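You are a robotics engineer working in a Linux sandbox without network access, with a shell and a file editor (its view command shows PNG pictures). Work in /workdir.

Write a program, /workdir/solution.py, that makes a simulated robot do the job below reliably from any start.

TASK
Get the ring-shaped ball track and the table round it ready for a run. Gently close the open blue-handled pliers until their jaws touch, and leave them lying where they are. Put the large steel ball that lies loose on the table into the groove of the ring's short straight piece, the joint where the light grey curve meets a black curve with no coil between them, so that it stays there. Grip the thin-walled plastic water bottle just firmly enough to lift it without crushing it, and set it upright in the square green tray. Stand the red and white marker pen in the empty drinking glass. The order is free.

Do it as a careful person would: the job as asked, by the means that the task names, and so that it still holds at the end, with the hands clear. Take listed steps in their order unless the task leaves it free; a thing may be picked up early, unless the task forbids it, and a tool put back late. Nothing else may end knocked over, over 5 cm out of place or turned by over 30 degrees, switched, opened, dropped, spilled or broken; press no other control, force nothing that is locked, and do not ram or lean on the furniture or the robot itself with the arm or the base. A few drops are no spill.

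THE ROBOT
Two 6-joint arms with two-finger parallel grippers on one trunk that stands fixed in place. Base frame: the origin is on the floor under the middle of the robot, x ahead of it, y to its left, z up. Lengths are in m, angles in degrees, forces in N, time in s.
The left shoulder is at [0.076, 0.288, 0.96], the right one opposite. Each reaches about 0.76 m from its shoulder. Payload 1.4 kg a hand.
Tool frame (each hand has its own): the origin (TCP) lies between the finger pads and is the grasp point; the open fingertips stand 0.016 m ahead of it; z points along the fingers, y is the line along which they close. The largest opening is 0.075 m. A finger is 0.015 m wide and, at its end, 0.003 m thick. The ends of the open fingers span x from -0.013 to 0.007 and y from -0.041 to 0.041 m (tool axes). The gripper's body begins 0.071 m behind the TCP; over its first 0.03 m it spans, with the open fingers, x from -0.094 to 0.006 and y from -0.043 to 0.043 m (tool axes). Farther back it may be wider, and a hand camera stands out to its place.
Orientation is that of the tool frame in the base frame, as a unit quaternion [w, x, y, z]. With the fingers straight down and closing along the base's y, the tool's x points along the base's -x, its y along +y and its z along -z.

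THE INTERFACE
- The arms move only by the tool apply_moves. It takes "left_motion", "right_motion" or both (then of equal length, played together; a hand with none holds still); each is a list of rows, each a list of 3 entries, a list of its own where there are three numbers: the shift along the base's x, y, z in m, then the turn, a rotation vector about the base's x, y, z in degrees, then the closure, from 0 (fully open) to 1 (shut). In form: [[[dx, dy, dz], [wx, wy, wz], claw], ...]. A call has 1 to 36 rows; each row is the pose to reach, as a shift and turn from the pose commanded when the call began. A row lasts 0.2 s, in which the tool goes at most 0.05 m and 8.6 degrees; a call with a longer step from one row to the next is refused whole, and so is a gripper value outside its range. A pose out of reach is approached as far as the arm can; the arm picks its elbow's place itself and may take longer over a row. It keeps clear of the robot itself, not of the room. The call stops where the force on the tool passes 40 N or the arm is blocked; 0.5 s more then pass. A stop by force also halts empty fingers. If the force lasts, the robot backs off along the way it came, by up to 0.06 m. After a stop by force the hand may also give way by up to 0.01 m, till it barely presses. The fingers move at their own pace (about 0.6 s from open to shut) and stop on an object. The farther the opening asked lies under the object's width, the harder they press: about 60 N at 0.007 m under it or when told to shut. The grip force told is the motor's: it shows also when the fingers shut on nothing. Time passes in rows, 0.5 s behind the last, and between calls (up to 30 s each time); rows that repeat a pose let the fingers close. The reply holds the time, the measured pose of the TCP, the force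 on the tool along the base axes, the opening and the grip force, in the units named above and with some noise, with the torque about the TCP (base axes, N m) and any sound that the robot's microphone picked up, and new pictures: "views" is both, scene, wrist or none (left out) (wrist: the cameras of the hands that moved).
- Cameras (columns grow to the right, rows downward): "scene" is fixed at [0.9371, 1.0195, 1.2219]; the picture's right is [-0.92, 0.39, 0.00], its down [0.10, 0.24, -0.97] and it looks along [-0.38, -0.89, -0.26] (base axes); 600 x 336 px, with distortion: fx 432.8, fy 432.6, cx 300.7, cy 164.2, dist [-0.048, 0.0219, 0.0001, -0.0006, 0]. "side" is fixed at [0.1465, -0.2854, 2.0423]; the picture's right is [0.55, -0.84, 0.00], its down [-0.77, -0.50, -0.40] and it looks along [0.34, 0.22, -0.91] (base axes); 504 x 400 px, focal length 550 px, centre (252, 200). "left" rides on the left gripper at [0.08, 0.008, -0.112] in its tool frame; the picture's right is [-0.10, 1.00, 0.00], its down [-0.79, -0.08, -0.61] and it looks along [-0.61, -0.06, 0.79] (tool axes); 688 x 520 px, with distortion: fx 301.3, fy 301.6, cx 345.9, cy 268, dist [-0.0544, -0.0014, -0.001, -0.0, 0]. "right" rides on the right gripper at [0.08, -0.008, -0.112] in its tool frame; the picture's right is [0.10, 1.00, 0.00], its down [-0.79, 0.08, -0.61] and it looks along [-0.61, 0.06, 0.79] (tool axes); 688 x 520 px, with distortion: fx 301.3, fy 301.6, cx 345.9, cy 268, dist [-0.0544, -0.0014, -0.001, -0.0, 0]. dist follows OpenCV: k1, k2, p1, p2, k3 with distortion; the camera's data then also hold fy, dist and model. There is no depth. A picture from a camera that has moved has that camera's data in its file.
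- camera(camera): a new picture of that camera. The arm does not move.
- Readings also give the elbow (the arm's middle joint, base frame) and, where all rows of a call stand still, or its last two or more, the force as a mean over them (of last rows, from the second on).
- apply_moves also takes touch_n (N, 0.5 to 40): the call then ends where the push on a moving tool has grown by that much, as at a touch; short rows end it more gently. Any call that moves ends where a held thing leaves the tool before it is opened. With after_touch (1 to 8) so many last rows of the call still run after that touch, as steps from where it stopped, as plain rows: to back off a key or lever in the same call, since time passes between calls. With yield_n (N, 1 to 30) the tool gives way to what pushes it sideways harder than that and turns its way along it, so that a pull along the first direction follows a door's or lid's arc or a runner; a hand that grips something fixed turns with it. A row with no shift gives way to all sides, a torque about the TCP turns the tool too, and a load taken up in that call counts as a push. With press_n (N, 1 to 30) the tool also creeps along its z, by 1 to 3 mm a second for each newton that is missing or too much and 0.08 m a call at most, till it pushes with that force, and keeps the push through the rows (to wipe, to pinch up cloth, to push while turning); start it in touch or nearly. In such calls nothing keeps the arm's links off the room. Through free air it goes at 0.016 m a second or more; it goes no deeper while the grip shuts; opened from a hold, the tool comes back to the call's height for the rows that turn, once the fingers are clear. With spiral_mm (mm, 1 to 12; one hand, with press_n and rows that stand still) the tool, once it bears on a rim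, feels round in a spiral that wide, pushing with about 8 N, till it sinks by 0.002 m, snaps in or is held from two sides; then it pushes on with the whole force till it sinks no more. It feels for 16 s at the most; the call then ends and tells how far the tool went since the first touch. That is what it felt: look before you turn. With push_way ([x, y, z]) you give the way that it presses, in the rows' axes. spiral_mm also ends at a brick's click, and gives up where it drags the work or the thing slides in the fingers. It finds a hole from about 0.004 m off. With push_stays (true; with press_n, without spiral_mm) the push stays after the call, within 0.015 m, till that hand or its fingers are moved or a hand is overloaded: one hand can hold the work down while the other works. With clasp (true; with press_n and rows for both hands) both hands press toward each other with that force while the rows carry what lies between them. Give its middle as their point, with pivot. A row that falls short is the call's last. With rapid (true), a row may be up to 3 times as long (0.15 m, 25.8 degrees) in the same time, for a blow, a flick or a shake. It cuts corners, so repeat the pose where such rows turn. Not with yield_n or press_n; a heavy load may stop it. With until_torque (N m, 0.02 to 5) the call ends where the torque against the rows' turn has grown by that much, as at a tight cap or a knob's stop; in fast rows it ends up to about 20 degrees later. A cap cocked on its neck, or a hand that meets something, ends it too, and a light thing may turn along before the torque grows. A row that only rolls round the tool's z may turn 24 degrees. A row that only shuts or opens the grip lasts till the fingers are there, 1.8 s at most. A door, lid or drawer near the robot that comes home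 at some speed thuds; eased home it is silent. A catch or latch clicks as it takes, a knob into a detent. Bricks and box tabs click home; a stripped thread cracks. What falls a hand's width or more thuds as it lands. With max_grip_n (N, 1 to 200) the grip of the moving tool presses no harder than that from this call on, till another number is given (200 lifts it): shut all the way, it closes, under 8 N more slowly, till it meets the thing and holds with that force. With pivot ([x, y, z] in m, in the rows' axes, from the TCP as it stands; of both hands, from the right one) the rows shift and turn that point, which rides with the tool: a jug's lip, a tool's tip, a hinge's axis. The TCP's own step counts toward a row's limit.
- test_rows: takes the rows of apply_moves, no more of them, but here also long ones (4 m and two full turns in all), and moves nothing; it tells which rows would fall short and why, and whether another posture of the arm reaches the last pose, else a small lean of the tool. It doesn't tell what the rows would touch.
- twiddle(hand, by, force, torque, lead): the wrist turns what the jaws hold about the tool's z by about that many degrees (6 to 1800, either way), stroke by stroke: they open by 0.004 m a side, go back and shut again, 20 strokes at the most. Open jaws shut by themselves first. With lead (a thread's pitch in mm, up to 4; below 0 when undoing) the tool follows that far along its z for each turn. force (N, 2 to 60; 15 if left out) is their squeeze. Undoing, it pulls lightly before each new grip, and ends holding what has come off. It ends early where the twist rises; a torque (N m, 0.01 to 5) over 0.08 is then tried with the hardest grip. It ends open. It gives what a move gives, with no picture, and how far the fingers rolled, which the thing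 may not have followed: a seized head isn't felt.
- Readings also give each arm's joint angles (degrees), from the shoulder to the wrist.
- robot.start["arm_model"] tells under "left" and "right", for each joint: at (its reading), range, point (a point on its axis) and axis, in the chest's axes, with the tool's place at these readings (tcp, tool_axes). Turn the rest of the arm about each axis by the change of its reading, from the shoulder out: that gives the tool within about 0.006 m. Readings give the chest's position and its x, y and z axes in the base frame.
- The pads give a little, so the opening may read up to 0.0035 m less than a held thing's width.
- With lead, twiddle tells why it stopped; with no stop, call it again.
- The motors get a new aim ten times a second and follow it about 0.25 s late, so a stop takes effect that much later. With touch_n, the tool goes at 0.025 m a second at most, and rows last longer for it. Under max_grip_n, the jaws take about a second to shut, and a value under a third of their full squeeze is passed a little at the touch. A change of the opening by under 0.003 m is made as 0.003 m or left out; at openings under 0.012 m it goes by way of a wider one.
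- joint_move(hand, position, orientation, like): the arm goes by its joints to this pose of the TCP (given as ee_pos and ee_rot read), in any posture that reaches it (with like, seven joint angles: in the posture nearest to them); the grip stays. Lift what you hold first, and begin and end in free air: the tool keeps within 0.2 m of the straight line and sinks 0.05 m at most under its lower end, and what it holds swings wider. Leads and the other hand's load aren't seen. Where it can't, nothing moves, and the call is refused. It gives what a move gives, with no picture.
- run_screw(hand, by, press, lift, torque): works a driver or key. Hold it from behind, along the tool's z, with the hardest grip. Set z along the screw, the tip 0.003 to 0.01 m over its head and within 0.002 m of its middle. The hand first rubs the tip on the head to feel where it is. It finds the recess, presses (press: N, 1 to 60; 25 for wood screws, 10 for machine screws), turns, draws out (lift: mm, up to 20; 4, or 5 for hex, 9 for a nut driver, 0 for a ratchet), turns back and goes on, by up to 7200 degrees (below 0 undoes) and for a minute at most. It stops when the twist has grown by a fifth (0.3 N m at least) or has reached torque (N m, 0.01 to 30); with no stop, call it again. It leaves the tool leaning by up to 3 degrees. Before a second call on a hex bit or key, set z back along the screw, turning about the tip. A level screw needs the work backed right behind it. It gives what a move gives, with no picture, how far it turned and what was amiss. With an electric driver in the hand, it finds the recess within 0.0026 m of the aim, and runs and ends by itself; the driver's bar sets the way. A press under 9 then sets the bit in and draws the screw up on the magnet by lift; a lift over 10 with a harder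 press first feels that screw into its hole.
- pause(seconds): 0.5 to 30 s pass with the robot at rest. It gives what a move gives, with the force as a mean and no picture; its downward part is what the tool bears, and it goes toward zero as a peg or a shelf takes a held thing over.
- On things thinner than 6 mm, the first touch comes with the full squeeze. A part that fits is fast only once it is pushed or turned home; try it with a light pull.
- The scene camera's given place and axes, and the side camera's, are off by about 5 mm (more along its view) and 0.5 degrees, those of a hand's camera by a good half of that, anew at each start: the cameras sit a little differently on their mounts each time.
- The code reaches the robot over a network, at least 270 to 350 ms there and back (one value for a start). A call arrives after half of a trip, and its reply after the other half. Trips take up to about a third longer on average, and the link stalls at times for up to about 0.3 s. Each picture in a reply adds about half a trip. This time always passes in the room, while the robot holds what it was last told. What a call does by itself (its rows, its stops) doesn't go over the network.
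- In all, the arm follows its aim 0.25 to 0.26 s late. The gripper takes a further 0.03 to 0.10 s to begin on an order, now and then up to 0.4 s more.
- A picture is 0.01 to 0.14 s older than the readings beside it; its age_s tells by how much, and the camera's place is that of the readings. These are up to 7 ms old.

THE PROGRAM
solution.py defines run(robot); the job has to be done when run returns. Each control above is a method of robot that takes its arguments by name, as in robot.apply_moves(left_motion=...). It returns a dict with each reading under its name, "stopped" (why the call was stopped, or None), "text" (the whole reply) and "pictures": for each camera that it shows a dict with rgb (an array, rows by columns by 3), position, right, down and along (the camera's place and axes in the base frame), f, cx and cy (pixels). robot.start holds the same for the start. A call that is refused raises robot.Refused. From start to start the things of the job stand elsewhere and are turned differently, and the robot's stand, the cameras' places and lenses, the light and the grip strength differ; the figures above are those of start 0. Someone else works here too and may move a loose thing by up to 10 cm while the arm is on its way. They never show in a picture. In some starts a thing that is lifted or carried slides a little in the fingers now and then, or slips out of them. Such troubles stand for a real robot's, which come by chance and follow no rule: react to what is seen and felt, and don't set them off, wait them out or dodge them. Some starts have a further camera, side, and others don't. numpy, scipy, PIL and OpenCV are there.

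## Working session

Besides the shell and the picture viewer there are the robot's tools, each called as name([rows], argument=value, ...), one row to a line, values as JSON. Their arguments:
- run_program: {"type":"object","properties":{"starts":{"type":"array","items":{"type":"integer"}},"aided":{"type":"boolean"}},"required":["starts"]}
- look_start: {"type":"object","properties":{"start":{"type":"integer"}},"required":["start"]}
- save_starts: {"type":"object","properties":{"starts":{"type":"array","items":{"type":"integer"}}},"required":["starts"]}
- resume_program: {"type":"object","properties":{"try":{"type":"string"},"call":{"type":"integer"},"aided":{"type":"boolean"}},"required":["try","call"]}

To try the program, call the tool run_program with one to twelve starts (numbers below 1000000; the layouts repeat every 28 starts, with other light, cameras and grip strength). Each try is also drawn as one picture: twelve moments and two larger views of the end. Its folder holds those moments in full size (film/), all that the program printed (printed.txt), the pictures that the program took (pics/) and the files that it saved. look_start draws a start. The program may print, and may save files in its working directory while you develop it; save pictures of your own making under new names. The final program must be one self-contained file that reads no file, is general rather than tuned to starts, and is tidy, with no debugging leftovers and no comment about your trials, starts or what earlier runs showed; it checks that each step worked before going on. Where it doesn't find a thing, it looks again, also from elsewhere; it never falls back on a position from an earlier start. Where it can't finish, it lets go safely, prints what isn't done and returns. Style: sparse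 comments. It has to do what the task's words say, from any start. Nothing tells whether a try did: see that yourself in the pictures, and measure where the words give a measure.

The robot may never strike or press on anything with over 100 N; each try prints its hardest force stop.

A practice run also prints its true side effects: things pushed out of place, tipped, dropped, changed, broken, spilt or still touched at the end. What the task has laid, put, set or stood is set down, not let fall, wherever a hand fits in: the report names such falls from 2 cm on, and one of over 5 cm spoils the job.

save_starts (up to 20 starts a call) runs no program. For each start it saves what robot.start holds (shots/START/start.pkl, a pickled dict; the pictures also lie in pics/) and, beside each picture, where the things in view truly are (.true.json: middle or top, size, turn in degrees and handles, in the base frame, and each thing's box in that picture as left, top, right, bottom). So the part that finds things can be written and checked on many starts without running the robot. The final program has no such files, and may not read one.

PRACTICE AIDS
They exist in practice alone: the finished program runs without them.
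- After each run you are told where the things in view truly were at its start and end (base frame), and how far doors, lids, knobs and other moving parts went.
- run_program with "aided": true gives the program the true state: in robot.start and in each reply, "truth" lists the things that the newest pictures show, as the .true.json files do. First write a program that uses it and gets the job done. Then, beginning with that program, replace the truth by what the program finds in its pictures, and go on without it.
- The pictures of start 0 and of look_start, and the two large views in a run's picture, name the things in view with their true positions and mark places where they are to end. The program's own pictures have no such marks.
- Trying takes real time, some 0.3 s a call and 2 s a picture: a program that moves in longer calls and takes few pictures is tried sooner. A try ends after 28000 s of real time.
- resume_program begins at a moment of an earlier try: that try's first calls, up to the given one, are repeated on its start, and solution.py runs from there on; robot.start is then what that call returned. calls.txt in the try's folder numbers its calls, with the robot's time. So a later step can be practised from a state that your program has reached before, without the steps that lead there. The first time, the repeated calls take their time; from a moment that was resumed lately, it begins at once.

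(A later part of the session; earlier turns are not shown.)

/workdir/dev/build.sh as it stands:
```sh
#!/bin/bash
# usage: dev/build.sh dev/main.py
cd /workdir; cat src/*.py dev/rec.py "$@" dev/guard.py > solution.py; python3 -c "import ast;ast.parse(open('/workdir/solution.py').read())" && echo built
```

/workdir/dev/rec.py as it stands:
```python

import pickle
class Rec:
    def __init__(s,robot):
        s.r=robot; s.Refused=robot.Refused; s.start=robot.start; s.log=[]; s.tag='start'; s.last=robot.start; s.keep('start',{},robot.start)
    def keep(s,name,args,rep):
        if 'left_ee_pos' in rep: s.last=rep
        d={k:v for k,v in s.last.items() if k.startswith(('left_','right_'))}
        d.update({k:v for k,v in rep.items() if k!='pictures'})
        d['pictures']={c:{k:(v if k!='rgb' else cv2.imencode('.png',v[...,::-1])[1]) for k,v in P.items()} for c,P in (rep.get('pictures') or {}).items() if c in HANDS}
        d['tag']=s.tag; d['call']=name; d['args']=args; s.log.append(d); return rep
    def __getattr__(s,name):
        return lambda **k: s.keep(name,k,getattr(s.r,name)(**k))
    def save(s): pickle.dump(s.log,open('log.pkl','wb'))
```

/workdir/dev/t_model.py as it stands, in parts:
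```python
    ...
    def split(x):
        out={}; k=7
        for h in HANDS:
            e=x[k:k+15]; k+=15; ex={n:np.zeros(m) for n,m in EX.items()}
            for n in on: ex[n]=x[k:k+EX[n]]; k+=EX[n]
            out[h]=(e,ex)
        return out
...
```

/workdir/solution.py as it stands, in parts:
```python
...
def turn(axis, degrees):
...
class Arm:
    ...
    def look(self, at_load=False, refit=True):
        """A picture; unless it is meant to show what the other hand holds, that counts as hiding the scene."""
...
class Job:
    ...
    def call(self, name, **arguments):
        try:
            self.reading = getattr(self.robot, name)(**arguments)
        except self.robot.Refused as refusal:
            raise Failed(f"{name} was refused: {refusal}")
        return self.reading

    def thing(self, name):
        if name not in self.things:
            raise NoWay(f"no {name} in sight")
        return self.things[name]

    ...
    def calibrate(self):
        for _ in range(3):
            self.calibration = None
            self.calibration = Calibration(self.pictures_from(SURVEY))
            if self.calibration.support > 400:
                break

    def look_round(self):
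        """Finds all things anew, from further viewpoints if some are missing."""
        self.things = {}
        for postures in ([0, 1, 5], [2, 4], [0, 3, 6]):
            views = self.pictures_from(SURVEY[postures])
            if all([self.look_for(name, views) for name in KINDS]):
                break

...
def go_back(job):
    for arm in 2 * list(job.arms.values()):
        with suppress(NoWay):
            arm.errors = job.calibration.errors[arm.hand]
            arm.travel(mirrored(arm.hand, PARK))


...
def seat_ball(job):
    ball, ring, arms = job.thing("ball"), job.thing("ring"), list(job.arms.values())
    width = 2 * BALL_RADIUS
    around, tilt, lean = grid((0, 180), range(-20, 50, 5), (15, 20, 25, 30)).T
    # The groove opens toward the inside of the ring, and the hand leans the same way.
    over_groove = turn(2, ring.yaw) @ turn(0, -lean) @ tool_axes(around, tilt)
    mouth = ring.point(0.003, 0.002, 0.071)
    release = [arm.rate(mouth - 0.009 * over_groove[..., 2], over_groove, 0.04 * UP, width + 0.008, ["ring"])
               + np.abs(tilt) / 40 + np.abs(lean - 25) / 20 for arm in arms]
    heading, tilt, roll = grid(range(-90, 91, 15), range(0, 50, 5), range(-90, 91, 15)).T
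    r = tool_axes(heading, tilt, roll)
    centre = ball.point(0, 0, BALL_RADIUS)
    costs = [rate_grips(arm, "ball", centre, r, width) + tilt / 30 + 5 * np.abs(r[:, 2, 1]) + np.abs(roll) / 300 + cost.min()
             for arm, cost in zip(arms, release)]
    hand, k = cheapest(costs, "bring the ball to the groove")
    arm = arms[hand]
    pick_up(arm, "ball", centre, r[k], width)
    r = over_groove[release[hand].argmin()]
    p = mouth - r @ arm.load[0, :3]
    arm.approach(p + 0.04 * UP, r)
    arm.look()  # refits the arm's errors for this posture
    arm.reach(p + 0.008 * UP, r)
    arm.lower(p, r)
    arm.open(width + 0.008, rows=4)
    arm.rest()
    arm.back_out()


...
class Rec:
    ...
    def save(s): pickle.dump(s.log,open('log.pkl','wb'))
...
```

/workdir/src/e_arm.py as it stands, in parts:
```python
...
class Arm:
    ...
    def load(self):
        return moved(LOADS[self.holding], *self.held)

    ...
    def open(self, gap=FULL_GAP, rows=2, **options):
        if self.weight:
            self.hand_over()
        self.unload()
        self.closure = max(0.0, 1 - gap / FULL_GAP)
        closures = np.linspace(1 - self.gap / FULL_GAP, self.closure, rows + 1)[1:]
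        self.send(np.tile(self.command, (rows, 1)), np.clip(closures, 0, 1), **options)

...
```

run_program(starts=[648595,255588,721117,947953,900776,462241,448467,179753,634138,830056,255497,516151], aided=true)

```text
start 648595: the program ran to its end; ended at 1025 s after 413 calls; force stops 0; side effects: none; picture: runs/033_start648595/film.png
truly, at the start (base frame, m): pliers handle middle [0.445, -0.044, 0.755], turned to 25.0 degrees (shut 0.0, open 30.0); large steel ball middle [0.569, 0.059, 0.759], turned 5.0 degrees; straight track groove top [0.69, 0.156, 0.791], turned -10.0 degrees; water bottle middle [0.798, -0.12, 0.856], turned 150.0 degrees; pin tray top [0.636, -0.198, 0.752], turned -135.0 degrees; marker pen middle [0.578, -0.11, 0.759], turned -156.0 degrees; rinsing glass middle [0.703, -0.001, 0.796], turned -139.0 degrees; long-nose pliers middle [0.481, -0.014, 0.755], turned -45.0 degrees; speckled track curve middle [0.589, 0.231, 0.787], turned -135.0 degrees; coil lead middle [0.519, 0.388, 0.796]
truly, at the end (base frame, m): pliers handle middle [0.445, -0.031, 0.755], turned to -0.0 degrees (shut 0.0, open 30.0); large steel ball middle [0.69, 0.157, 0.809], turned 27.0 degrees; straight track groove top [0.69, 0.156, 0.791], turned -10.0 degrees; water bottle middle [0.641, -0.194, 0.858], turned 151.0 degrees; pin tray top [0.636, -0.198, 0.752], turned -135.0 degrees; marker pen middle [0.72, -0.013, 0.827], turned 149.0 degrees; rinsing glass middle [0.703, -0.001, 0.796], turned -139.0 degrees; coil lead middle [0.519, 0.388, 0.796]; taped coil middle [0.552, 0.365, 0.789], turned -98.0 degrees; sensor wire middle [0.496, 0.562, 0.754]; sensor wire middle [0.504, 0.562, 0.755]; lid middle [0.641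, -0.194, 0.962], turned 151.0 degrees; coil lead middle [0.513, 0.582, 0.752]; coil lead middle [0.524, 0.575, 0.754]; speckled track curve middle [0.589, 0.231, 0.787], turned -135.0 degrees; charcoal track curve middle [0.631, 0.483, 0.783], turned -135.0 degrees
truly, parts that move: pliers handle turns from 0 (shut) to 30 (open) degrees: 25 at the start, -0 to 25 on the way, -0 at the end; tare button slides from 0 (shut) to 2 (open) mm: -0 at the start, -0 to -0 on the way, -0 at the end; scale power button slides from 0 (shut) to 2 (open) mm: -0 at the start, -0 to -0 on the way, -0 at the end
298    turn_pen True
414 all done
stops []
t 1024.6

start 255588: the program ran to its end; ended at 966 s after 398 calls; force stops 0; side effects: none; picture: runs/033_start255588/film.png
truly, at the start (base frame, m): pliers handle middle [0.409, -0.009, 0.755], turned to 25.0 degrees (shut 0.0, open 30.0); large steel ball middle [0.59, 0.12, 0.759], turned -32.0 degrees; straight track groove top [0.655, 0.192, 0.791], turned -10.0 degrees; water bottle middle [0.754, -0.043, 0.856], turned 29.0 degrees; pin tray top [0.601, -0.163, 0.752], turned -135.0 degrees; marker pen middle [0.462, -0.076, 0.759], turned -40.0 degrees; rinsing glass middle [0.666, 0.048, 0.796], turned -145.0 degrees; steel ball middle [0.514, 0.376, 0.798], turned -135.0 degrees; coil lead middle [0.483, 0.424, 0.796]; taped coil middle [0.517, 0.4, 0.789], turned -98.0 degrees; speckled track curve middle [0.554, 0.266, 0.787], turned -135.0 degrees; sensor wire middle [0.581, 0.366, 0.791]; sensor wire middle [0.581, 0.379, 0.792]; pin tray middle [0.601, -0.163, 0.76], turned -135.0 degrees; jumper wire middle [0.656, 0.385, 0.796]; jumper wire middle [0.669, 0.368, 0.799]
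truly, at the end (base frame, m): pliers handle middle [0.408, 0.003, 0.755], turned to -0.0 degrees (shut 0.0, open 30.0); large steel ball middle [0.657, 0.193, 0.809], turned -25.0 degrees; straight track groove top [0.655, 0.192, 0.791], turned -10.0 degrees; water bottle middle [0.601, -0.163, 0.858], turned 28.0 degrees; pin tray top [0.601, -0.163, 0.752], turned -135.0 degrees; marker pen middle [0.675, 0.057, 0.822], turned -149.0 degrees; rinsing glass middle [0.666, 0.048, 0.796], turned -145.0 degrees; coil lead middle [0.483, 0.424, 0.796]; steel ball middle [0.514, 0.376, 0.798], turned -135.0 degrees; taped coil middle [0.517, 0.4, 0.789], turned -98.0 degrees; sensor wire middle [0.581, 0.379, 0.792]; sensor wire middle [0.581, 0.366, 0.791]; speckled track curve middle [0.554, 0.266, 0.787], turned -135.0 degrees; lid middle [0.601, -0.163, 0.962], turned 28.0 degrees; sensor wire middle [0.46, 0.597, 0.754]; sensor wire middle [0.468, 0.597, 0.755]
truly, parts that move: pliers handle turns from 0 (shut) to 30 (open) degrees: 25 at the start, -0 to 25 on the way, -0 at the end; tare button slides from 0 (shut) to 2 (open) mm: -0 at the start, -0 to -0 on the way, -0 at the end; scale power button slides from 0 (shut) to 2 (open) mm: -0 at the start, -0 to -0 on the way, -0 at the end
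142    doubt ball True
142 put the ball in the groove: no ball at the known place
399 all done
stops []
t 965.6

start 721117: the program ran to its end; ended at 917 s after 370 calls; force stops 0; side effects: none; picture: runs/033_start721117/film.png
truly, at the start (base frame, m): pliers handle middle [0.374, 0.027, 0.755], turned to 25.0 degrees (shut 0.0, open 30.0); large steel ball middle [0.53, 0.16, 0.759], turned 2.0 degrees; straight track groove top [0.62, 0.227, 0.791], turned -10.0 degrees; water bottle middle [0.753, -0.1, 0.856], turned -116.0 degrees; pin tray top [0.566, -0.127, 0.752], turned -135.0 degrees; marker pen middle [0.506, 0.046, 0.759], turned 138.0 degrees; rinsing glass middle [0.686, 0.055, 0.796], turned -140.0 degrees; pin tray middle [0.566, -0.127, 0.76], turned -135.0 degrees; long-nose pliers middle [0.41, 0.057, 0.755], turned -45.0 degrees; speckled track curve middle [0.518, 0.301, 0.787], turned -135.0 degrees; lid middle [0.753, -0.1, 0.96], turned -116.0 degrees; steel ball middle [0.478, 0.411, 0.798], turned -135.0 degrees
truly, at the end (base frame, m): pliers handle middle [0.374, 0.036, 0.755], turned to -0.0 degrees (shut 0.0, open 30.0); large steel ball middle [0.614, 0.23, 0.81], turned 117.0 degrees; straight track groove top [0.62, 0.227, 0.791], turned -9.0 degrees; water bottle middle [0.562, -0.126, 0.858], turned -117.0 degrees; pin tray top [0.566, -0.127, 0.752], turned -135.0 degrees; marker pen middle [0.689, 0.054, 0.829], turned 53.0 degrees; rinsing glass middle [0.686, 0.055, 0.796], turned -139.0 degrees; coil lead middle [0.448, 0.459, 0.796]; steel ball middle [0.478, 0.411, 0.798], turned -135.0 degrees; taped coil middle [0.482, 0.435, 0.789], turned -98.0 degrees; sensor wire middle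 [0.545, 0.402, 0.791]; sensor wire middle [0.546, 0.414, 0.792]; speckled track curve middle [0.518, 0.301, 0.787], turned -135.0 degrees; lid middle [0.562, -0.126, 0.962], turned -117.0 degrees; sensor wire middle [0.425, 0.632, 0.754]; sensor wire middle [0.433, 0.632, 0.755]
truly, parts that move: pliers handle turns from 0 (shut) to 30 (open) degrees: 25 at the start, -0 to 25 on the way, -0 at the end; tare button slides from 0 (shut) to 2 (open) mm: -0 at the start, -0 to -0 on the way, -0 at the end; scale power button slides from 0 (shut) to 2 (open) mm: -0 at the start, -0 to -0 on the way, -0 at the end
371 all done
stops []
t 917.0

start 947953: the program ran to its end; ended at 867 s after 348 calls; force stops 0; side effects: none; picture: runs/033_start947953/film.png
truly, at the start (base frame, m): pliers handle middle [0.409, -0.009, 0.755], turned to 25.0 degrees (shut 0.0, open 30.0); large steel ball middle [0.556, 0.076, 0.759], turned 128.0 degrees; straight track groove top [0.655, 0.192, 0.791], turned -10.0 degrees; water bottle middle [0.776, -0.199, 0.856], turned 19.0 degrees; pin tray top [0.601, -0.163, 0.752], turned -135.0 degrees; marker pen middle [0.475, -0.086, 0.759], turned -34.0 degrees; rinsing glass middle [0.738, -0.041, 0.796], turned -119.0 degrees; coil lead middle [0.483, 0.424, 0.796]; taped coil middle [0.517, 0.4, 0.789], turned -98.0 degrees; speckled track curve middle [0.554, 0.266, 0.787], turned -135.0 degrees; sensor wire middle [0.581, 0.366, 0.791]; sensor wire middle [0.581, 0.379, 0.792]; jumper wire middle [0.656, 0.385, 0.796]; jumper wire middle [0.669, 0.368, 0.799]; controller board middle [0.638, 0.407, 0.757], turned 5.0 degrees; long-nose pliers middle [0.446, 0.021, 0.755], turned -45.0 degrees
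truly, at the end (base frame, m): pliers handle middle [0.409, 0.002, 0.755], turned to -0.0 degrees (shut 0.0, open 30.0); large steel ball middle [0.653, 0.189, 0.81], turned 150.0 degrees; straight track groove top [0.654, 0.188, 0.791], turned -9.0 degrees; water bottle middle [0.601, -0.163, 0.858], turned 17.0 degrees; pin tray top [0.601, -0.163, 0.752], turned -135.0 degrees; marker pen middle [0.737, -0.037, 0.829], turned -5.0 degrees; rinsing glass middle [0.738, -0.041, 0.796], turned -119.0 degrees; coil lead middle [0.483, 0.424, 0.796]; taped coil middle [0.517, 0.4, 0.789], turned -98.0 degrees; sensor wire middle [0.581, 0.379, 0.792]; sensor wire middle [0.581, 0.366, 0.791]; lid middle [0.601, -0.163, 0.962], turned 17.0 degrees; sensor wire middle [0.46, 0.597, 0.754]; sensor wire middle [0.468, 0.597, 0.755]; speckled track curve middle [0.554, 0.266, 0.787], turned -135.0 degrees; coil lead middle [0.489, 0.61, 0.754]
truly, parts that move: pliers handle turns from 0 (shut) to 30 (open) degrees: 25 at the start, -0 to 25 on the way, -0 at the end; tare button slides from 0 (shut) to 2 (open) mm: -0 at the start, -0 to -0 on the way, -0 at the end; scale power button slides from 0 (shut) to 2 (open) mm: -0 at the start, -0 to -0 on the way, -0 at the end
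349 all done
stops [(97, 'held thing l')]
t 866.5

start 900776: the program ran to its end; ended at 879 s after 355 calls; force stops 0; side effects: none; picture: runs/033_start900776/film.png
truly, at the start (base frame, m): pliers handle middle [0.374, 0.027, 0.755], turned to 25.0 degrees (shut 0.0, open 30.0); large steel ball middle [0.532, 0.122, 0.759], turned -52.0 degrees; straight track groove top [0.62, 0.227, 0.791], turned -10.0 degrees; water bottle middle [0.754, 0.022, 0.856], turned 172.0 degrees; pin tray top [0.566, -0.127, 0.752], turned -135.0 degrees; marker pen middle [0.465, -0.059, 0.759], turned 28.0 degrees; rinsing glass middle [0.573, 0.06, 0.796], turned -127.0 degrees; pin tray middle [0.566, -0.127, 0.76], turned -135.0 degrees; long-nose pliers middle [0.41, 0.057, 0.755], turned -45.0 degrees; speckled track curve middle [0.518, 0.301, 0.787], turned -135.0 degrees; steel ball middle [0.478, 0.411, 0.798], turned -135.0 degrees; coil lead middle [0.448, 0.459, 0.796]; taped coil middle [0.482, 0.435, 0.789], turned -98.0 degrees; straight track piece middle [0.619, 0.223, 0.781], turned -10.0 degrees; sensor wire middle [0.545, 0.402, 0.791]; sensor wire middle [0.546, 0.414, 0.792]
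truly, at the end (base frame, m): pliers handle middle [0.374, 0.037, 0.755], turned to -0.0 degrees (shut 0.0, open 30.0); large steel ball middle [0.618, 0.228, 0.809], turned -16.0 degrees; straight track groove top [0.619, 0.227, 0.791], turned -10.0 degrees; water bottle middle [0.57, -0.132, 0.858], turned 157.0 degrees; pin tray top [0.566, -0.127, 0.752], turned -135.0 degrees; marker pen middle [0.594, 0.055, 0.827], turned 167.0 degrees; rinsing glass middle [0.573, 0.06, 0.796], turned -127.0 degrees; coil lead middle [0.448, 0.459, 0.796]; steel ball middle [0.478, 0.411, 0.798], turned -135.0 degrees; taped coil middle [0.482, 0.435, 0.789], turned -98.0 degrees; sensor wire middle [0.545, 0.402, 0.791]; sensor wire middle [0.546, 0.414, 0.792]; speckled track curve middle [0.518, 0.301, 0.787], turned -135.0 degrees; lid middle [0.57, -0.132, 0.962], turned 157.0 degrees; sensor wire middle [0.425, 0.632, 0.754]; sensor wire middle [0.433, 0.632, 0.755]
truly, parts that move: pliers handle turns from 0 (shut) to 30 (open) degrees: 25 at the start, -0 to 25 on the way, -0 at the end; tare button slides from 0 (shut) to 2 (open) mm: -0 at the start, -0 to -0 on the way, -0 at the end; scale power button slides from 0 (shut) to 2 (open) mm: -0 at the start, -0 to -0 on the way, -0 at the end
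356 all done
stops []
t 878.6

start 462241: the program ran to its end; ended at 1306 s after 519 calls; force stops 0; side effects: none; picture: runs/033_start462241/film.png
truly, at the start (base frame, m): pliers handle middle [0.409, -0.009, 0.755], turned to 25.0 degrees (shut 0.0, open 30.0); large steel ball middle [0.544, 0.095, 0.759], turned -75.0 degrees; straight track groove top [0.655, 0.192, 0.791], turned -10.0 degrees; water bottle middle [0.81, -0.175, 0.856], turned 51.0 degrees; pin tray top [0.601, -0.163, 0.752], turned -135.0 degrees; marker pen middle [0.59, -0.044, 0.759], turned -42.0 degrees; rinsing glass middle [0.727, 0.006, 0.796], turned 103.0 degrees; coil lead middle [0.483, 0.424, 0.796]; taped coil middle [0.517, 0.4, 0.789], turned -98.0 degrees; speckled track curve middle [0.554, 0.266, 0.787], turned -135.0 degrees; sensor wire middle [0.581, 0.366, 0.791]; pin tray middle [0.601, -0.163, 0.76], turned -135.0 degrees; jumper wire middle [0.669, 0.368, 0.799]; controller board middle [0.638, 0.407, 0.757], turned 5.0 degrees; jumper wire middle [0.672, 0.38, 0.791]; long-nose pliers middle [0.446, 0.021, 0.755], turned -45.0 degrees
truly, at the end (base frame, m): pliers handle middle [0.408, 0.004, 0.755], turned to -0.0 degrees (shut 0.0, open 30.0); large steel ball middle [0.655, 0.19, 0.809], turned -51.0 degrees; straight track groove top [0.654, 0.188, 0.791], turned -10.0 degrees; water bottle middle [0.597, -0.163, 0.858], turned 51.0 degrees; pin tray top [0.601, -0.163, 0.752], turned -135.0 degrees; marker pen middle [0.726, 0.004, 0.829], turned 73.0 degrees; rinsing glass middle [0.727, 0.006, 0.796], turned 103.0 degrees; coil lead middle [0.483, 0.424, 0.796]; taped coil middle [0.517, 0.4, 0.789], turned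 -98.0 degrees; speckled track curve middle [0.554, 0.266, 0.787], turned -135.0 degrees; lid middle [0.597, -0.163, 0.962], turned 51.0 degrees; sensor wire middle [0.46, 0.597, 0.754]; sensor wire middle [0.468, 0.597, 0.755]; coil lead middle [0.489, 0.61, 0.754]; coil lead middle [0.478, 0.617, 0.752]; charcoal track curve middle [0.596, 0.519, 0.783], turned -135.0 degrees
truly, parts that move: pliers handle turns from 0 (shut) to 30 (open) degrees: 25 at the start, -0 to 25 on the way, -0 at the end; tare button slides from 0 (shut) to 2 (open) mm: -0 at the start, -0 to -0 on the way, -0 at the end; scale power button slides from 0 (shut) to 2 (open) mm: -0 at the start, -0 to -0 on the way, -0 at the end
226    fetch_bottle True
407    turn_pen True
520 all done
stops []
t 1306.0

start 448467: the program ran to its end; ended at 888 s after 350 calls; force stops 0; side effects: none; picture: runs/033_start448467/film.png
truly, at the start (base frame, m): pliers handle middle [0.374, -0.044, 0.755], turned to 25.0 degrees (shut 0.0, open 30.0); large steel ball middle [0.54, 0.064, 0.759], turned 23.0 degrees; straight track groove top [0.62, 0.156, 0.791], turned -10.0 degrees; water bottle middle [0.771, -0.153, 0.856], turned 147.0 degrees; pin tray top [0.566, -0.198, 0.752], turned -135.0 degrees; marker pen middle [0.402, -0.119, 0.759], turned -48.0 degrees; rinsing glass middle [0.618, 0.0, 0.796], turned -86.0 degrees; coil lead middle [0.448, 0.388, 0.796]; steel ball middle [0.478, 0.341, 0.798], turned -135.0 degrees; taped coil middle [0.482, 0.365, 0.789], turned -98.0 degrees; long-nose pliers middle [0.41, -0.014, 0.755], turned -45.0 degrees; speckled track curve middle [0.518, 0.231, 0.787], turned -135.0 degrees; sensor wire middle [0.545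, 0.331, 0.791]; sensor wire middle [0.546, 0.344, 0.792]; jumper wire middle [0.621, 0.35, 0.796]; sensor wire middle [0.425, 0.562, 0.754]
truly, at the end (base frame, m): pliers handle middle [0.374, -0.032, 0.755], turned to -0.0 degrees (shut 0.0, open 30.0); large steel ball middle [0.617, 0.158, 0.809], turned 60.0 degrees; straight track groove top [0.619, 0.156, 0.791], turned -10.0 degrees; water bottle middle [0.565, -0.197, 0.858], turned 147.0 degrees; pin tray top [0.566, -0.198, 0.752], turned -135.0 degrees; marker pen middle [0.638, 0.009, 0.828], turned -157.0 degrees; rinsing glass middle [0.618, 0.0, 0.796], turned -86.0 degrees; coil lead middle [0.448, 0.388, 0.796]; taped coil middle [0.482, 0.365, 0.789], turned -98.0 degrees; lid middle [0.565, -0.197, 0.962], turned 147.0 degrees; sensor wire middle [0.546, 0.344, 0.792]; sensor wire middle [0.545, 0.331, 0.791]; sensor wire middle [0.425, 0.562, 0.754]; sensor wire middle [0.433, 0.562, 0.755]; coil lead middle [0.454, 0.575, 0.754]; speckled track curve middle [0.518, 0.231, 0.787], turned -135.0 degrees
truly, parts that move: pliers handle turns from 0 (shut) to 30 (open) degrees: 25 at the start, -0 to 25 on the way, -0 at the end; tare button slides from 0 (shut) to 2 (open) mm: -0 at the start, -0 to -0 on the way, -0 at the end; scale power button slides from 0 (shut) to 2 (open) mm: -0 at the start, -0 to -0 on the way, -0 at the end
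351 all done
stops []
t 887.3

start 179753: the program ran to its end; ended at 852 s after 347 calls; force stops 0; side effects: none; picture: runs/033_start179753/film.png
truly, at the start (base frame, m): pliers handle middle [0.409, -0.009, 0.755], turned to 25.0 degrees (shut 0.0, open 30.0); large steel ball middle [0.542, 0.092, 0.759], turned -178.0 degrees; straight track groove top [0.655, 0.192, 0.791], turned -10.0 degrees; water bottle middle [0.772, 0.002, 0.856], turned 172.0 degrees; pin tray top [0.601, -0.163, 0.752], turned -135.0 degrees; marker pen middle [0.516, -0.064, 0.759], turned -135.0 degrees; rinsing glass middle [0.631, 0.052, 0.796], turned 21.0 degrees; coil lead middle [0.483, 0.424, 0.796]; steel ball middle [0.513, 0.376, 0.798], turned -135.0 degrees; taped coil middle [0.517, 0.4, 0.789], turned -98.0 degrees; speckled track curve middle [0.554, 0.266, 0.787], turned -135.0 degrees; sensor wire middle [0.581, 0.366, 0.791]; sensor wire middle [0.581, 0.379, 0.792]; long-nose pliers middle [0.446, 0.022, 0.755], turned -45.0 degrees; jumper wire middle [0.656, 0.385, 0.796]; sensor wire middle [0.46, 0.597, 0.754]
truly, at the end (base frame, m): pliers handle middle [0.409, 0.003, 0.755], turned to -0.0 degrees (shut 0.0, open 30.0); large steel ball middle [0.655, 0.191, 0.809], turned -162.0 degrees; straight track groove top [0.655, 0.19, 0.791], turned -10.0 degrees; water bottle middle [0.602, -0.163, 0.858], turned -173.0 degrees; pin tray top [0.601, -0.163, 0.752], turned -135.0 degrees; marker pen middle [0.652, 0.045, 0.828], turned -12.0 degrees; rinsing glass middle [0.631, 0.052, 0.796], turned 21.0 degrees; coil lead middle [0.483, 0.424, 0.796]; taped coil middle [0.517, 0.4, 0.789], turned -98.0 degrees; sensor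 wire middle [0.581, 0.379, 0.792]; sensor wire middle [0.581, 0.366, 0.791]; lid middle [0.602, -0.163, 0.962], turned -173.0 degrees; speckled track curve middle [0.554, 0.266, 0.787], turned -135.0 degrees; sensor wire middle [0.46, 0.597, 0.754]; sensor wire middle [0.468, 0.597, 0.755]; coil lead middle [0.489, 0.61, 0.754]
truly, parts that move: pliers handle turns from 0 (shut) to 30 (open) degrees: 25 at the start, -0 to 25 on the way, -0 at the end; tare button slides from 0 (shut) to 2 (open) mm: -0 at the start, -0 to -0 on the way, -0 at the end; scale power button slides from 0 (shut) to 2 (open) mm: -0 at the start, -0 to -0 on the way, -0 at the end
348 all done
stops []
t 851.6

start 634138: the program ran to its end; ended at 852 s after 341 calls; force stops 0; side effects: none; picture: runs/033_start634138/film.png
truly, at the start (base frame, m): pliers handle middle [0.409, -0.079, 0.755], turned to 25.0 degrees (shut 0.0, open 30.0); large steel ball middle [0.57, 0.061, 0.759], turned -107.0 degrees; straight track groove top [0.655, 0.121, 0.791], turned -10.0 degrees; water bottle middle [0.805, -0.261, 0.856], turned -136.0 degrees; pin tray top [0.601, -0.233, 0.752], turned -135.0 degrees; marker pen middle [0.525, -0.153, 0.759], turned -114.0 degrees; rinsing glass middle [0.633, -0.027, 0.796], turned -101.0 degrees; coil lead middle [0.483, 0.353, 0.796]; steel ball middle [0.513, 0.305, 0.798], turned -135.0 degrees; taped coil middle [0.517, 0.329, 0.789], turned -98.0 degrees; long-nose pliers middle [0.446, -0.049, 0.755], turned -45.0 degrees; sensor wire middle [0.581, 0.296, 0.791]; sensor wire middle [0.581, 0.308, 0.792]; speckled track curve middle [0.554, 0.195, 0.787], turned -135.0 degrees; sensor wire middle [0.46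, 0.526, 0.754]; sensor wire middle [0.468, 0.526, 0.755]
truly, at the end (base frame, m): pliers handle middle [0.408, -0.067, 0.755], turned to -0.0 degrees (shut 0.0, open 30.0); large steel ball middle [0.653, 0.122, 0.809], turned -131.0 degrees; straight track groove top [0.655, 0.12, 0.791], turned -9.0 degrees; water bottle middle [0.597, -0.234, 0.858], turned -136.0 degrees; pin tray top [0.601, -0.233, 0.752], turned -135.0 degrees; marker pen middle [0.637, -0.017, 0.822], turned -108.0 degrees; rinsing glass middle [0.633, -0.027, 0.796], turned -101.0 degrees; coil lead middle [0.483, 0.353, 0.796]; taped coil middle [0.517, 0.329, 0.789], turned -98.0 degrees; lid middle [0.597, -0.234, 0.962], turned -136.0 degrees; sensor wire middle [0.46, 0.526, 0.754]; sensor wire middle [0.468, 0.526, 0.755]; coil lead middle [0.478, 0.547, 0.752]; coil lead middle [0.489, 0.539, 0.754]; charcoal track curve middle [0.596, 0.448, 0.783], turned -135.0 degrees; speckled track curve middle [0.554, 0.195, 0.787], turned -135.0 degrees
truly, parts that move: pliers handle turns from 0 (shut) to 30 (open) degrees: 25 at the start, -0 to 25 on the way, -0 at the end; tare button slides from 0 (shut) to 2 (open) mm: -0 at the start, -0 to -0 on the way, -0 at the end; scale power button slides from 0 (shut) to 2 (open) mm: -0 at the start, -0 to -0 on the way, -0 at the end
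342 all done
stops []
t 851.7

start 830056: the program ran to its end; ended at 1011 s after 405 calls; force stops 0; side effects: none; picture: runs/033_start830056/film.png
truly, at the start (base frame, m): pliers handle middle [0.374, -0.044, 0.755], turned to 25.0 degrees (shut 0.0, open 30.0); large steel ball middle [0.532, 0.041, 0.759], turned 74.0 degrees; straight track groove top [0.62, 0.157, 0.791], turned -10.0 degrees; water bottle middle [0.787, -0.213, 0.856], turned 104.0 degrees; pin tray top [0.566, -0.198, 0.752], turned -135.0 degrees; marker pen middle [0.478, -0.136, 0.759], turned 19.0 degrees; rinsing glass middle [0.615, -0.001, 0.796], turned -178.0 degrees; steel ball middle [0.478, 0.341, 0.798], turned -135.0 degrees; coil lead middle [0.448, 0.388, 0.796]; taped coil middle [0.482, 0.365, 0.789], turned -98.0 degrees; speckled track curve middle [0.518, 0.231, 0.787], turned -135.0 degrees; sensor wire middle [0.545, 0.331, 0.791]; sensor wire middle [0.546, 0.344, 0.792]; jumper wire middle [0.621, 0.35, 0.796]; jumper wire middle [0.633, 0.332, 0.799]; controller board middle [0.603, 0.371, 0.757], turned 5.0 degrees
truly, at the end (base frame, m): pliers handle middle [0.373, -0.034, 0.755], turned to -0.0 degrees (shut 0.0, open 30.0); large steel ball middle [0.621, 0.155, 0.809], turned 92.0 degrees; straight track groove top [0.619, 0.154, 0.791], turned -10.0 degrees; water bottle middle [0.561, -0.199, 0.858], turned 105.0 degrees; pin tray top [0.566, -0.198, 0.752], turned -135.0 degrees; marker pen middle [0.627, -0.002, 0.821], turned 168.0 degrees; rinsing glass middle [0.615, -0.001, 0.796], turned -178.0 degrees; coil lead middle [0.448, 0.388, 0.796]; steel ball middle [0.478, 0.341, 0.798], turned -135.0 degrees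; taped coil middle [0.482, 0.365, 0.789], turned -98.0 degrees; lid middle [0.561, -0.199, 0.962], turned 105.0 degrees; sensor wire middle [0.546, 0.344, 0.792]; sensor wire middle [0.545, 0.331, 0.791]; sensor wire middle [0.425, 0.562, 0.754]; sensor wire middle [0.433, 0.562, 0.755]; coil lead middle [0.454, 0.575, 0.754]
truly, parts that move: pliers handle turns from 0 (shut) to 30 (open) degrees: 25 at the start, -0 to 25 on the way, -0 at the end; tare button slides from 0 (shut) to 2 (open) mm: -0 at the start, -0 to -0 on the way, -0 at the end; scale power button slides from 0 (shut) to 2 (open) mm: -0 at the start, -0 to -0 on the way, -0 at the end
225    fetch_bottle True
406 all done
stops []
t 1010.6

start 255497: the program ran to its end; ended at 869 s after 356 calls; force stops 0; side effects: none; picture: runs/033_start255497/film.png
truly, at the start (base frame, m): pliers handle middle [0.445, -0.044, 0.755], turned to 25.0 degrees (shut 0.0, open 30.0); large steel ball middle [0.614, 0.074, 0.759], turned 158.0 degrees; straight track groove top [0.69, 0.156, 0.791], turned -10.0 degrees; water bottle middle [0.774, -0.25, 0.856], turned -89.0 degrees; pin tray top [0.636, -0.198, 0.752], turned -135.0 degrees; marker pen middle [0.542, -0.124, 0.759], turned -128.0 degrees; rinsing glass middle [0.686, -0.035, 0.796], turned 67.0 degrees; coil lead middle [0.519, 0.388, 0.796]; steel ball middle [0.549, 0.341, 0.798], turned -135.0 degrees; taped coil middle [0.552, 0.365, 0.789], turned -98.0 degrees; long-nose pliers middle [0.481, -0.014, 0.755], turned -45.0 degrees; speckled track curve middle [0.589, 0.231, 0.787], turned -135.0 degrees; sensor wire middle [0.617, 0.344, 0.792]; sensor wire middle [0.496, 0.562, 0.754]; sensor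 wire middle [0.504, 0.562, 0.755]; coil lead middle [0.524, 0.575, 0.754]
truly, at the end (base frame, m): pliers handle middle [0.443, -0.033, 0.755], turned to -0.0 degrees (shut 0.0, open 30.0); large steel ball middle [0.692, 0.157, 0.809], turned 165.0 degrees; straight track groove top [0.69, 0.156, 0.791], turned -10.0 degrees; water bottle middle [0.636, -0.201, 0.858], turned -84.0 degrees; pin tray top [0.636, -0.198, 0.752], turned -135.0 degrees; marker pen middle [0.697, -0.032, 0.822], turned -163.0 degrees; rinsing glass middle [0.686, -0.035, 0.796], turned 67.0 degrees; coil lead middle [0.519, 0.388, 0.796]; steel ball middle [0.549, 0.341, 0.798], turned -135.0 degrees; taped coil middle [0.552, 0.365, 0.789], turned -98.0 degrees; sensor wire middle [0.496, 0.562, 0.754]; sensor wire middle [0.504, 0.562, 0.755]; lid middle [0.636, -0.201, 0.962], turned -84.0 degrees; coil lead middle [0.513, 0.582, 0.752]; coil lead middle [0.524, 0.575, 0.754]; speckled track curve middle [0.589, 0.231, 0.787], turned -135.0 degrees
truly, parts that move: pliers handle turns from 0 (shut) to 30 (open) degrees: 25 at the start, -0 to 25 on the way, -0 at the end; tare button slides from 0 (shut) to 2 (open) mm: -0 at the start, -0 to -0 on the way, -0 at the end; scale power button slides from 0 (shut) to 2 (open) mm: -0 at the start, -0 to -0 on the way, -0 at the end
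357 all done
stops []
t 869.3

start 516151: the program ran to its end; ended at 893 s after 356 calls; force stops 0; side effects: none; picture: runs/033_start516151/film.png
truly, at the start (base frame, m): pliers handle middle [0.409, -0.009, 0.755], turned to 25.0 degrees (shut 0.0, open 30.0); large steel ball middle [0.583, 0.107, 0.759], turned -70.0 degrees; straight track groove top [0.655, 0.192, 0.791], turned -10.0 degrees; water bottle middle [0.747, -0.068, 0.856], turned -74.0 degrees; pin tray top [0.601, -0.163, 0.752], turned -135.0 degrees; marker pen middle [0.516, -0.064, 0.759], turned -135.0 degrees; rinsing glass middle [0.622, 0.032, 0.796], turned 163.0 degrees; long-nose pliers middle [0.446, 0.021, 0.755], turned -45.0 degrees; speckled track curve middle [0.554, 0.266, 0.787], turned -135.0 degrees
truly, at the end (base frame, m): pliers handle middle [0.409, 0.001, 0.755], turned to -0.0 degrees (shut 0.0, open 30.0); large steel ball middle [0.649, 0.192, 0.81], turned -52.0 degrees; straight track groove top [0.655, 0.19, 0.791], turned -9.0 degrees; water bottle middle [0.599, -0.161, 0.858], turned -74.0 degrees; pin tray top [0.601, -0.163, 0.752], turned -135.0 degrees; marker pen middle [0.622, 0.032, 0.829], turned -21.0 degrees; rinsing glass middle [0.622, 0.032, 0.796], turned 163.0 degrees; coil lead middle [0.483, 0.424, 0.796]; taped coil middle [0.517, 0.4, 0.789], turned -98.0 degrees; speckled track curve middle [0.554, 0.266, 0.787], turned -135.0 degrees; lid middle [0.599, -0.161, 0.962], turned -74.0 degrees; sensor wire middle [0.46, 0.597, 0.754]; sensor wire middle [0.468, 0.597, 0.755]; coil lead middle [0.489, 0.61, 0.754]; coil lead middle [0.478, 0.617, 0.752]; charcoal track curve middle [0.596, 0.519, 0.783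], turned -135.0 degrees
truly, parts that move: pliers handle turns from 0 (shut) to 30 (open) degrees: 25 at the start, 0 to 25 on the way, -0 at the end; tare button slides from 0 (shut) to 2 (open) mm: -0 at the start, -0 to -0 on the way, -0 at the end; scale power button slides from 0 (shut) to 2 (open) mm: -0 at the start, -0 to -0 on the way, -0 at the end
357 all done
stops [(102, 'held thing l')]
t 893.1
```

```bash
cd /workdir; cat > dev/t_perch.py <<'E'
import pickle,glob,numpy as np,sys
rows=[]
for f in sorted(glob.glob('/workdir/runs/0[123]*/log.pkl')):
    name=f.split('/')[-2]
    if int(name[:3]) in range(25,32) or int(name[:3])<int(sys.argv[1]): continue
    try: L=pickle.load(open(f,'rb'))
    except Exception: continue
    last=None
    for d in L:
        T={t['name']:t for t in d.get('truth') or []}
        if 'large steel ball' in T and 'straight track groove' in T: last=T
    if not last: continue
    b,g=last['large steel ball'],last['straight track groove']
    a=np.radians(g['yaw']); v=np.array(b['centre'])-g['top']
    if abs(v[0])>.03: continue
    rows.append((round((v[0]*np.cos(a)+v[1]*np.sin(a))*1e3,1),round((-v[0]*np.sin(a)+v[1]*np.cos(a))*1e3,1),b['centre'][2],b.get('foot_top_z'),name))
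import itertools
for k,G in itertools.groupby(sorted(rows),key=lambda r:round(r[0])):
    G=list(G); print(k,[(r[1],r[2],r[3][0] if r[3] else None) for r in G][:9],len(G))
E
OMP_NUM_THREADS=1 timeout 550 python3 dev/t_perch.py 10
```

```text
-14 [(np.float64(1.5), 0.81, 0.796)] 1
-8 [(np.float64(1.7), 0.81, 0.796)] 1
-7 [(np.float64(1.7), 0.81, 0.796), (np.float64(0.8), 0.81, 0.798), (np.float64(0.9), 0.81, 0.8)] 3
-6 [(np.float64(2.0), 0.81, 0.796), (np.float64(2.0), 0.81, 0.8), (np.float64(1.0), 0.81, 0.799)] 3
-5 [(np.float64(2.2), 0.809, 0.795), (np.float64(2.2), 0.81, 0.796), (np.float64(1.2), 0.81, 0.795), (np.float64(1.2), 0.81, 0.796), (np.float64(1.2), 0.81, 0.798)] 5
-4 [(np.float64(2.3), 0.81, 0.795), (np.float64(1.3), 0.809, 0.796), (np.float64(1.3), 0.809, 0.796), (np.float64(1.3), 0.809, 0.798), (np.float64(1.3), 0.809, 0.798), (np.float64(1.3), 0.809, 0.798), (np.float64(1.3), 0.809, 0.798), (np.float64(1.3), 0.809, 0.798), (np.float64(1.3), 0.809, 0.799)] 13
-3 [(np.float64(1.4), 0.809, 0.795), (np.float64(1.4), 0.809, 0.796), (np.float64(1.4), 0.809, 0.798), (np.float64(1.4), 0.809, 0.798), (np.float64(1.4), 0.809, 0.8), (np.float64(1.5), 0.809, 0.795), (np.float64(1.5), 0.809, 0.795), (np.float64(1.5), 0.809, 0.796), (np.float64(1.5), 0.809, 0.797)] 16
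-2 [(np.float64(1.6), 0.809, 0.799), (np.float64(1.6), 0.809, 0.799), (np.float64(1.6), 0.809, 0.799), (np.float64(1.6), 0.809, 0.8), (np.float64(1.7), 0.809, 0.797), (np.float64(1.7), 0.809, 0.797), (np.float64(1.7), 0.809, 0.799), (np.float64(1.7), 0.81, 0.796), (np.float64(0.6), 0.809, 0.798)] 9
-1 [(np.float64(1.8), 0.809, 0.795), (np.float64(1.8), 0.809, 0.796), (np.float64(1.8), 0.809, 0.796), (np.float64(1.8), 0.809, 0.797), (np.float64(1.8), 0.809, 0.798), (np.float64(1.8), 0.809, 0.798), (np.float64(0.8), 0.809, 0.797), (np.float64(0.8), 0.809, 0.798), (np.float64(0.8), 0.809, 0.798)] 13
0 [(np.float64(2.0), 0.809, 0.797), (np.float64(1.0), 0.808, 0.793), (np.float64(1.0), 0.809, 0.795), (np.float64(1.0), 0.809, 0.796), (np.float64(1.0), 0.809, 0.796), (np.float64(1.0), 0.809, 0.797), (np.float64(1.0), 0.809, 0.798), (np.float64(1.0), 0.809, 0.799), (np.float64(1.0), 0.809, 0.799)] 9
1 [(np.float64(2.1), 0.809, 0.797), (np.float64(1.1), 0.809, 0.797), (np.float64(1.2), 0.809, 0.795), (np.float64(1.2), 0.809, 0.795)] 4
2 [(np.float64(1.3), 0.809, 0.797), (np.float64(1.3), 0.809, 0.8), (np.float64(1.3), 0.809, 0.8)] 3
```

```bash
cd /workdir && cat > dev/z7.py <<'E'

import os
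WATCHDOG=900
_X={569:7,532:9,500:11,597:13,509:15,494:17}
def seat_only(robot):
    T={t['name']:t for t in robot.start['truth']}
    job=Job(robot); job.calibrate(); job.look_round()
    global ALONG
    ALONG=_X[min(_X,key=lambda k:abs(k-1e3*job.thing('ball').at[0]))]/1e3 if 0 else int.from_bytes(os.urandom(1),'big')/255*.011+.007
    print('along',round(ALONG*1e3,1))
    seat_ball(job); arm=job.arms['left']; arm.look(); job.call('pause',seconds=5); arm.look()
    T={t['name']:t for t in job.reading.get('truth') or []}
    b,g=T['large steel ball'],T['straight track groove']
    print('ball',np.round((np.array(b['centre'])-g['top'])@turn(2,g['yaw'])*1e3,1))
    go_back(job)
def run(robot):
    b=Rec(robot)
    try: seat_only(b)
    finally: b.save()
E
sed -i 's/T={t\[.name.\]:t for t in robot.start\[.truth.\]}/pass/' dev/z7.py
dev/build.sh dev/z7.py && sed -i 's/mouth = ring.point(0.003, 0.002, 0.071)/mouth = ring.point(ALONG, 0.002, 0.071)/' solution.py && grep -n "ALONG" solution.py; cat dev/guard.py
```

```text
built
1449:    mouth = ring.point(ALONG, 0.002, 0.071)
1815:    global ALONG
1816:    ALONG=_X[min(_X,key=lambda k:abs(k-1e3*job.thing('ball').at[0]))]/1e3 if 0 else int.from_bytes(os.urandom(1),'big')/255*.011+.007
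1817:    print('along',round(ALONG*1e3,1))

_run=run
def run(robot):
    import signal, faulthandler
    def boom(*a): raise TimeoutError('watchdog')
    try:
        signal.signal(signal.SIGALRM,boom); signal.alarm(WATCHDOG)
    except Exception as e: print('no alarm',e)
    try: faulthandler.dump_traceback_later(WATCHDOG+60,exit=True)
    except Exception as e: print('no faulthandler',e)
    try: _run(robot)
    finally:
        try: signal.alarm(0); faulthandler.cancel_dump_traceback_later()
        except Exception: pass
```

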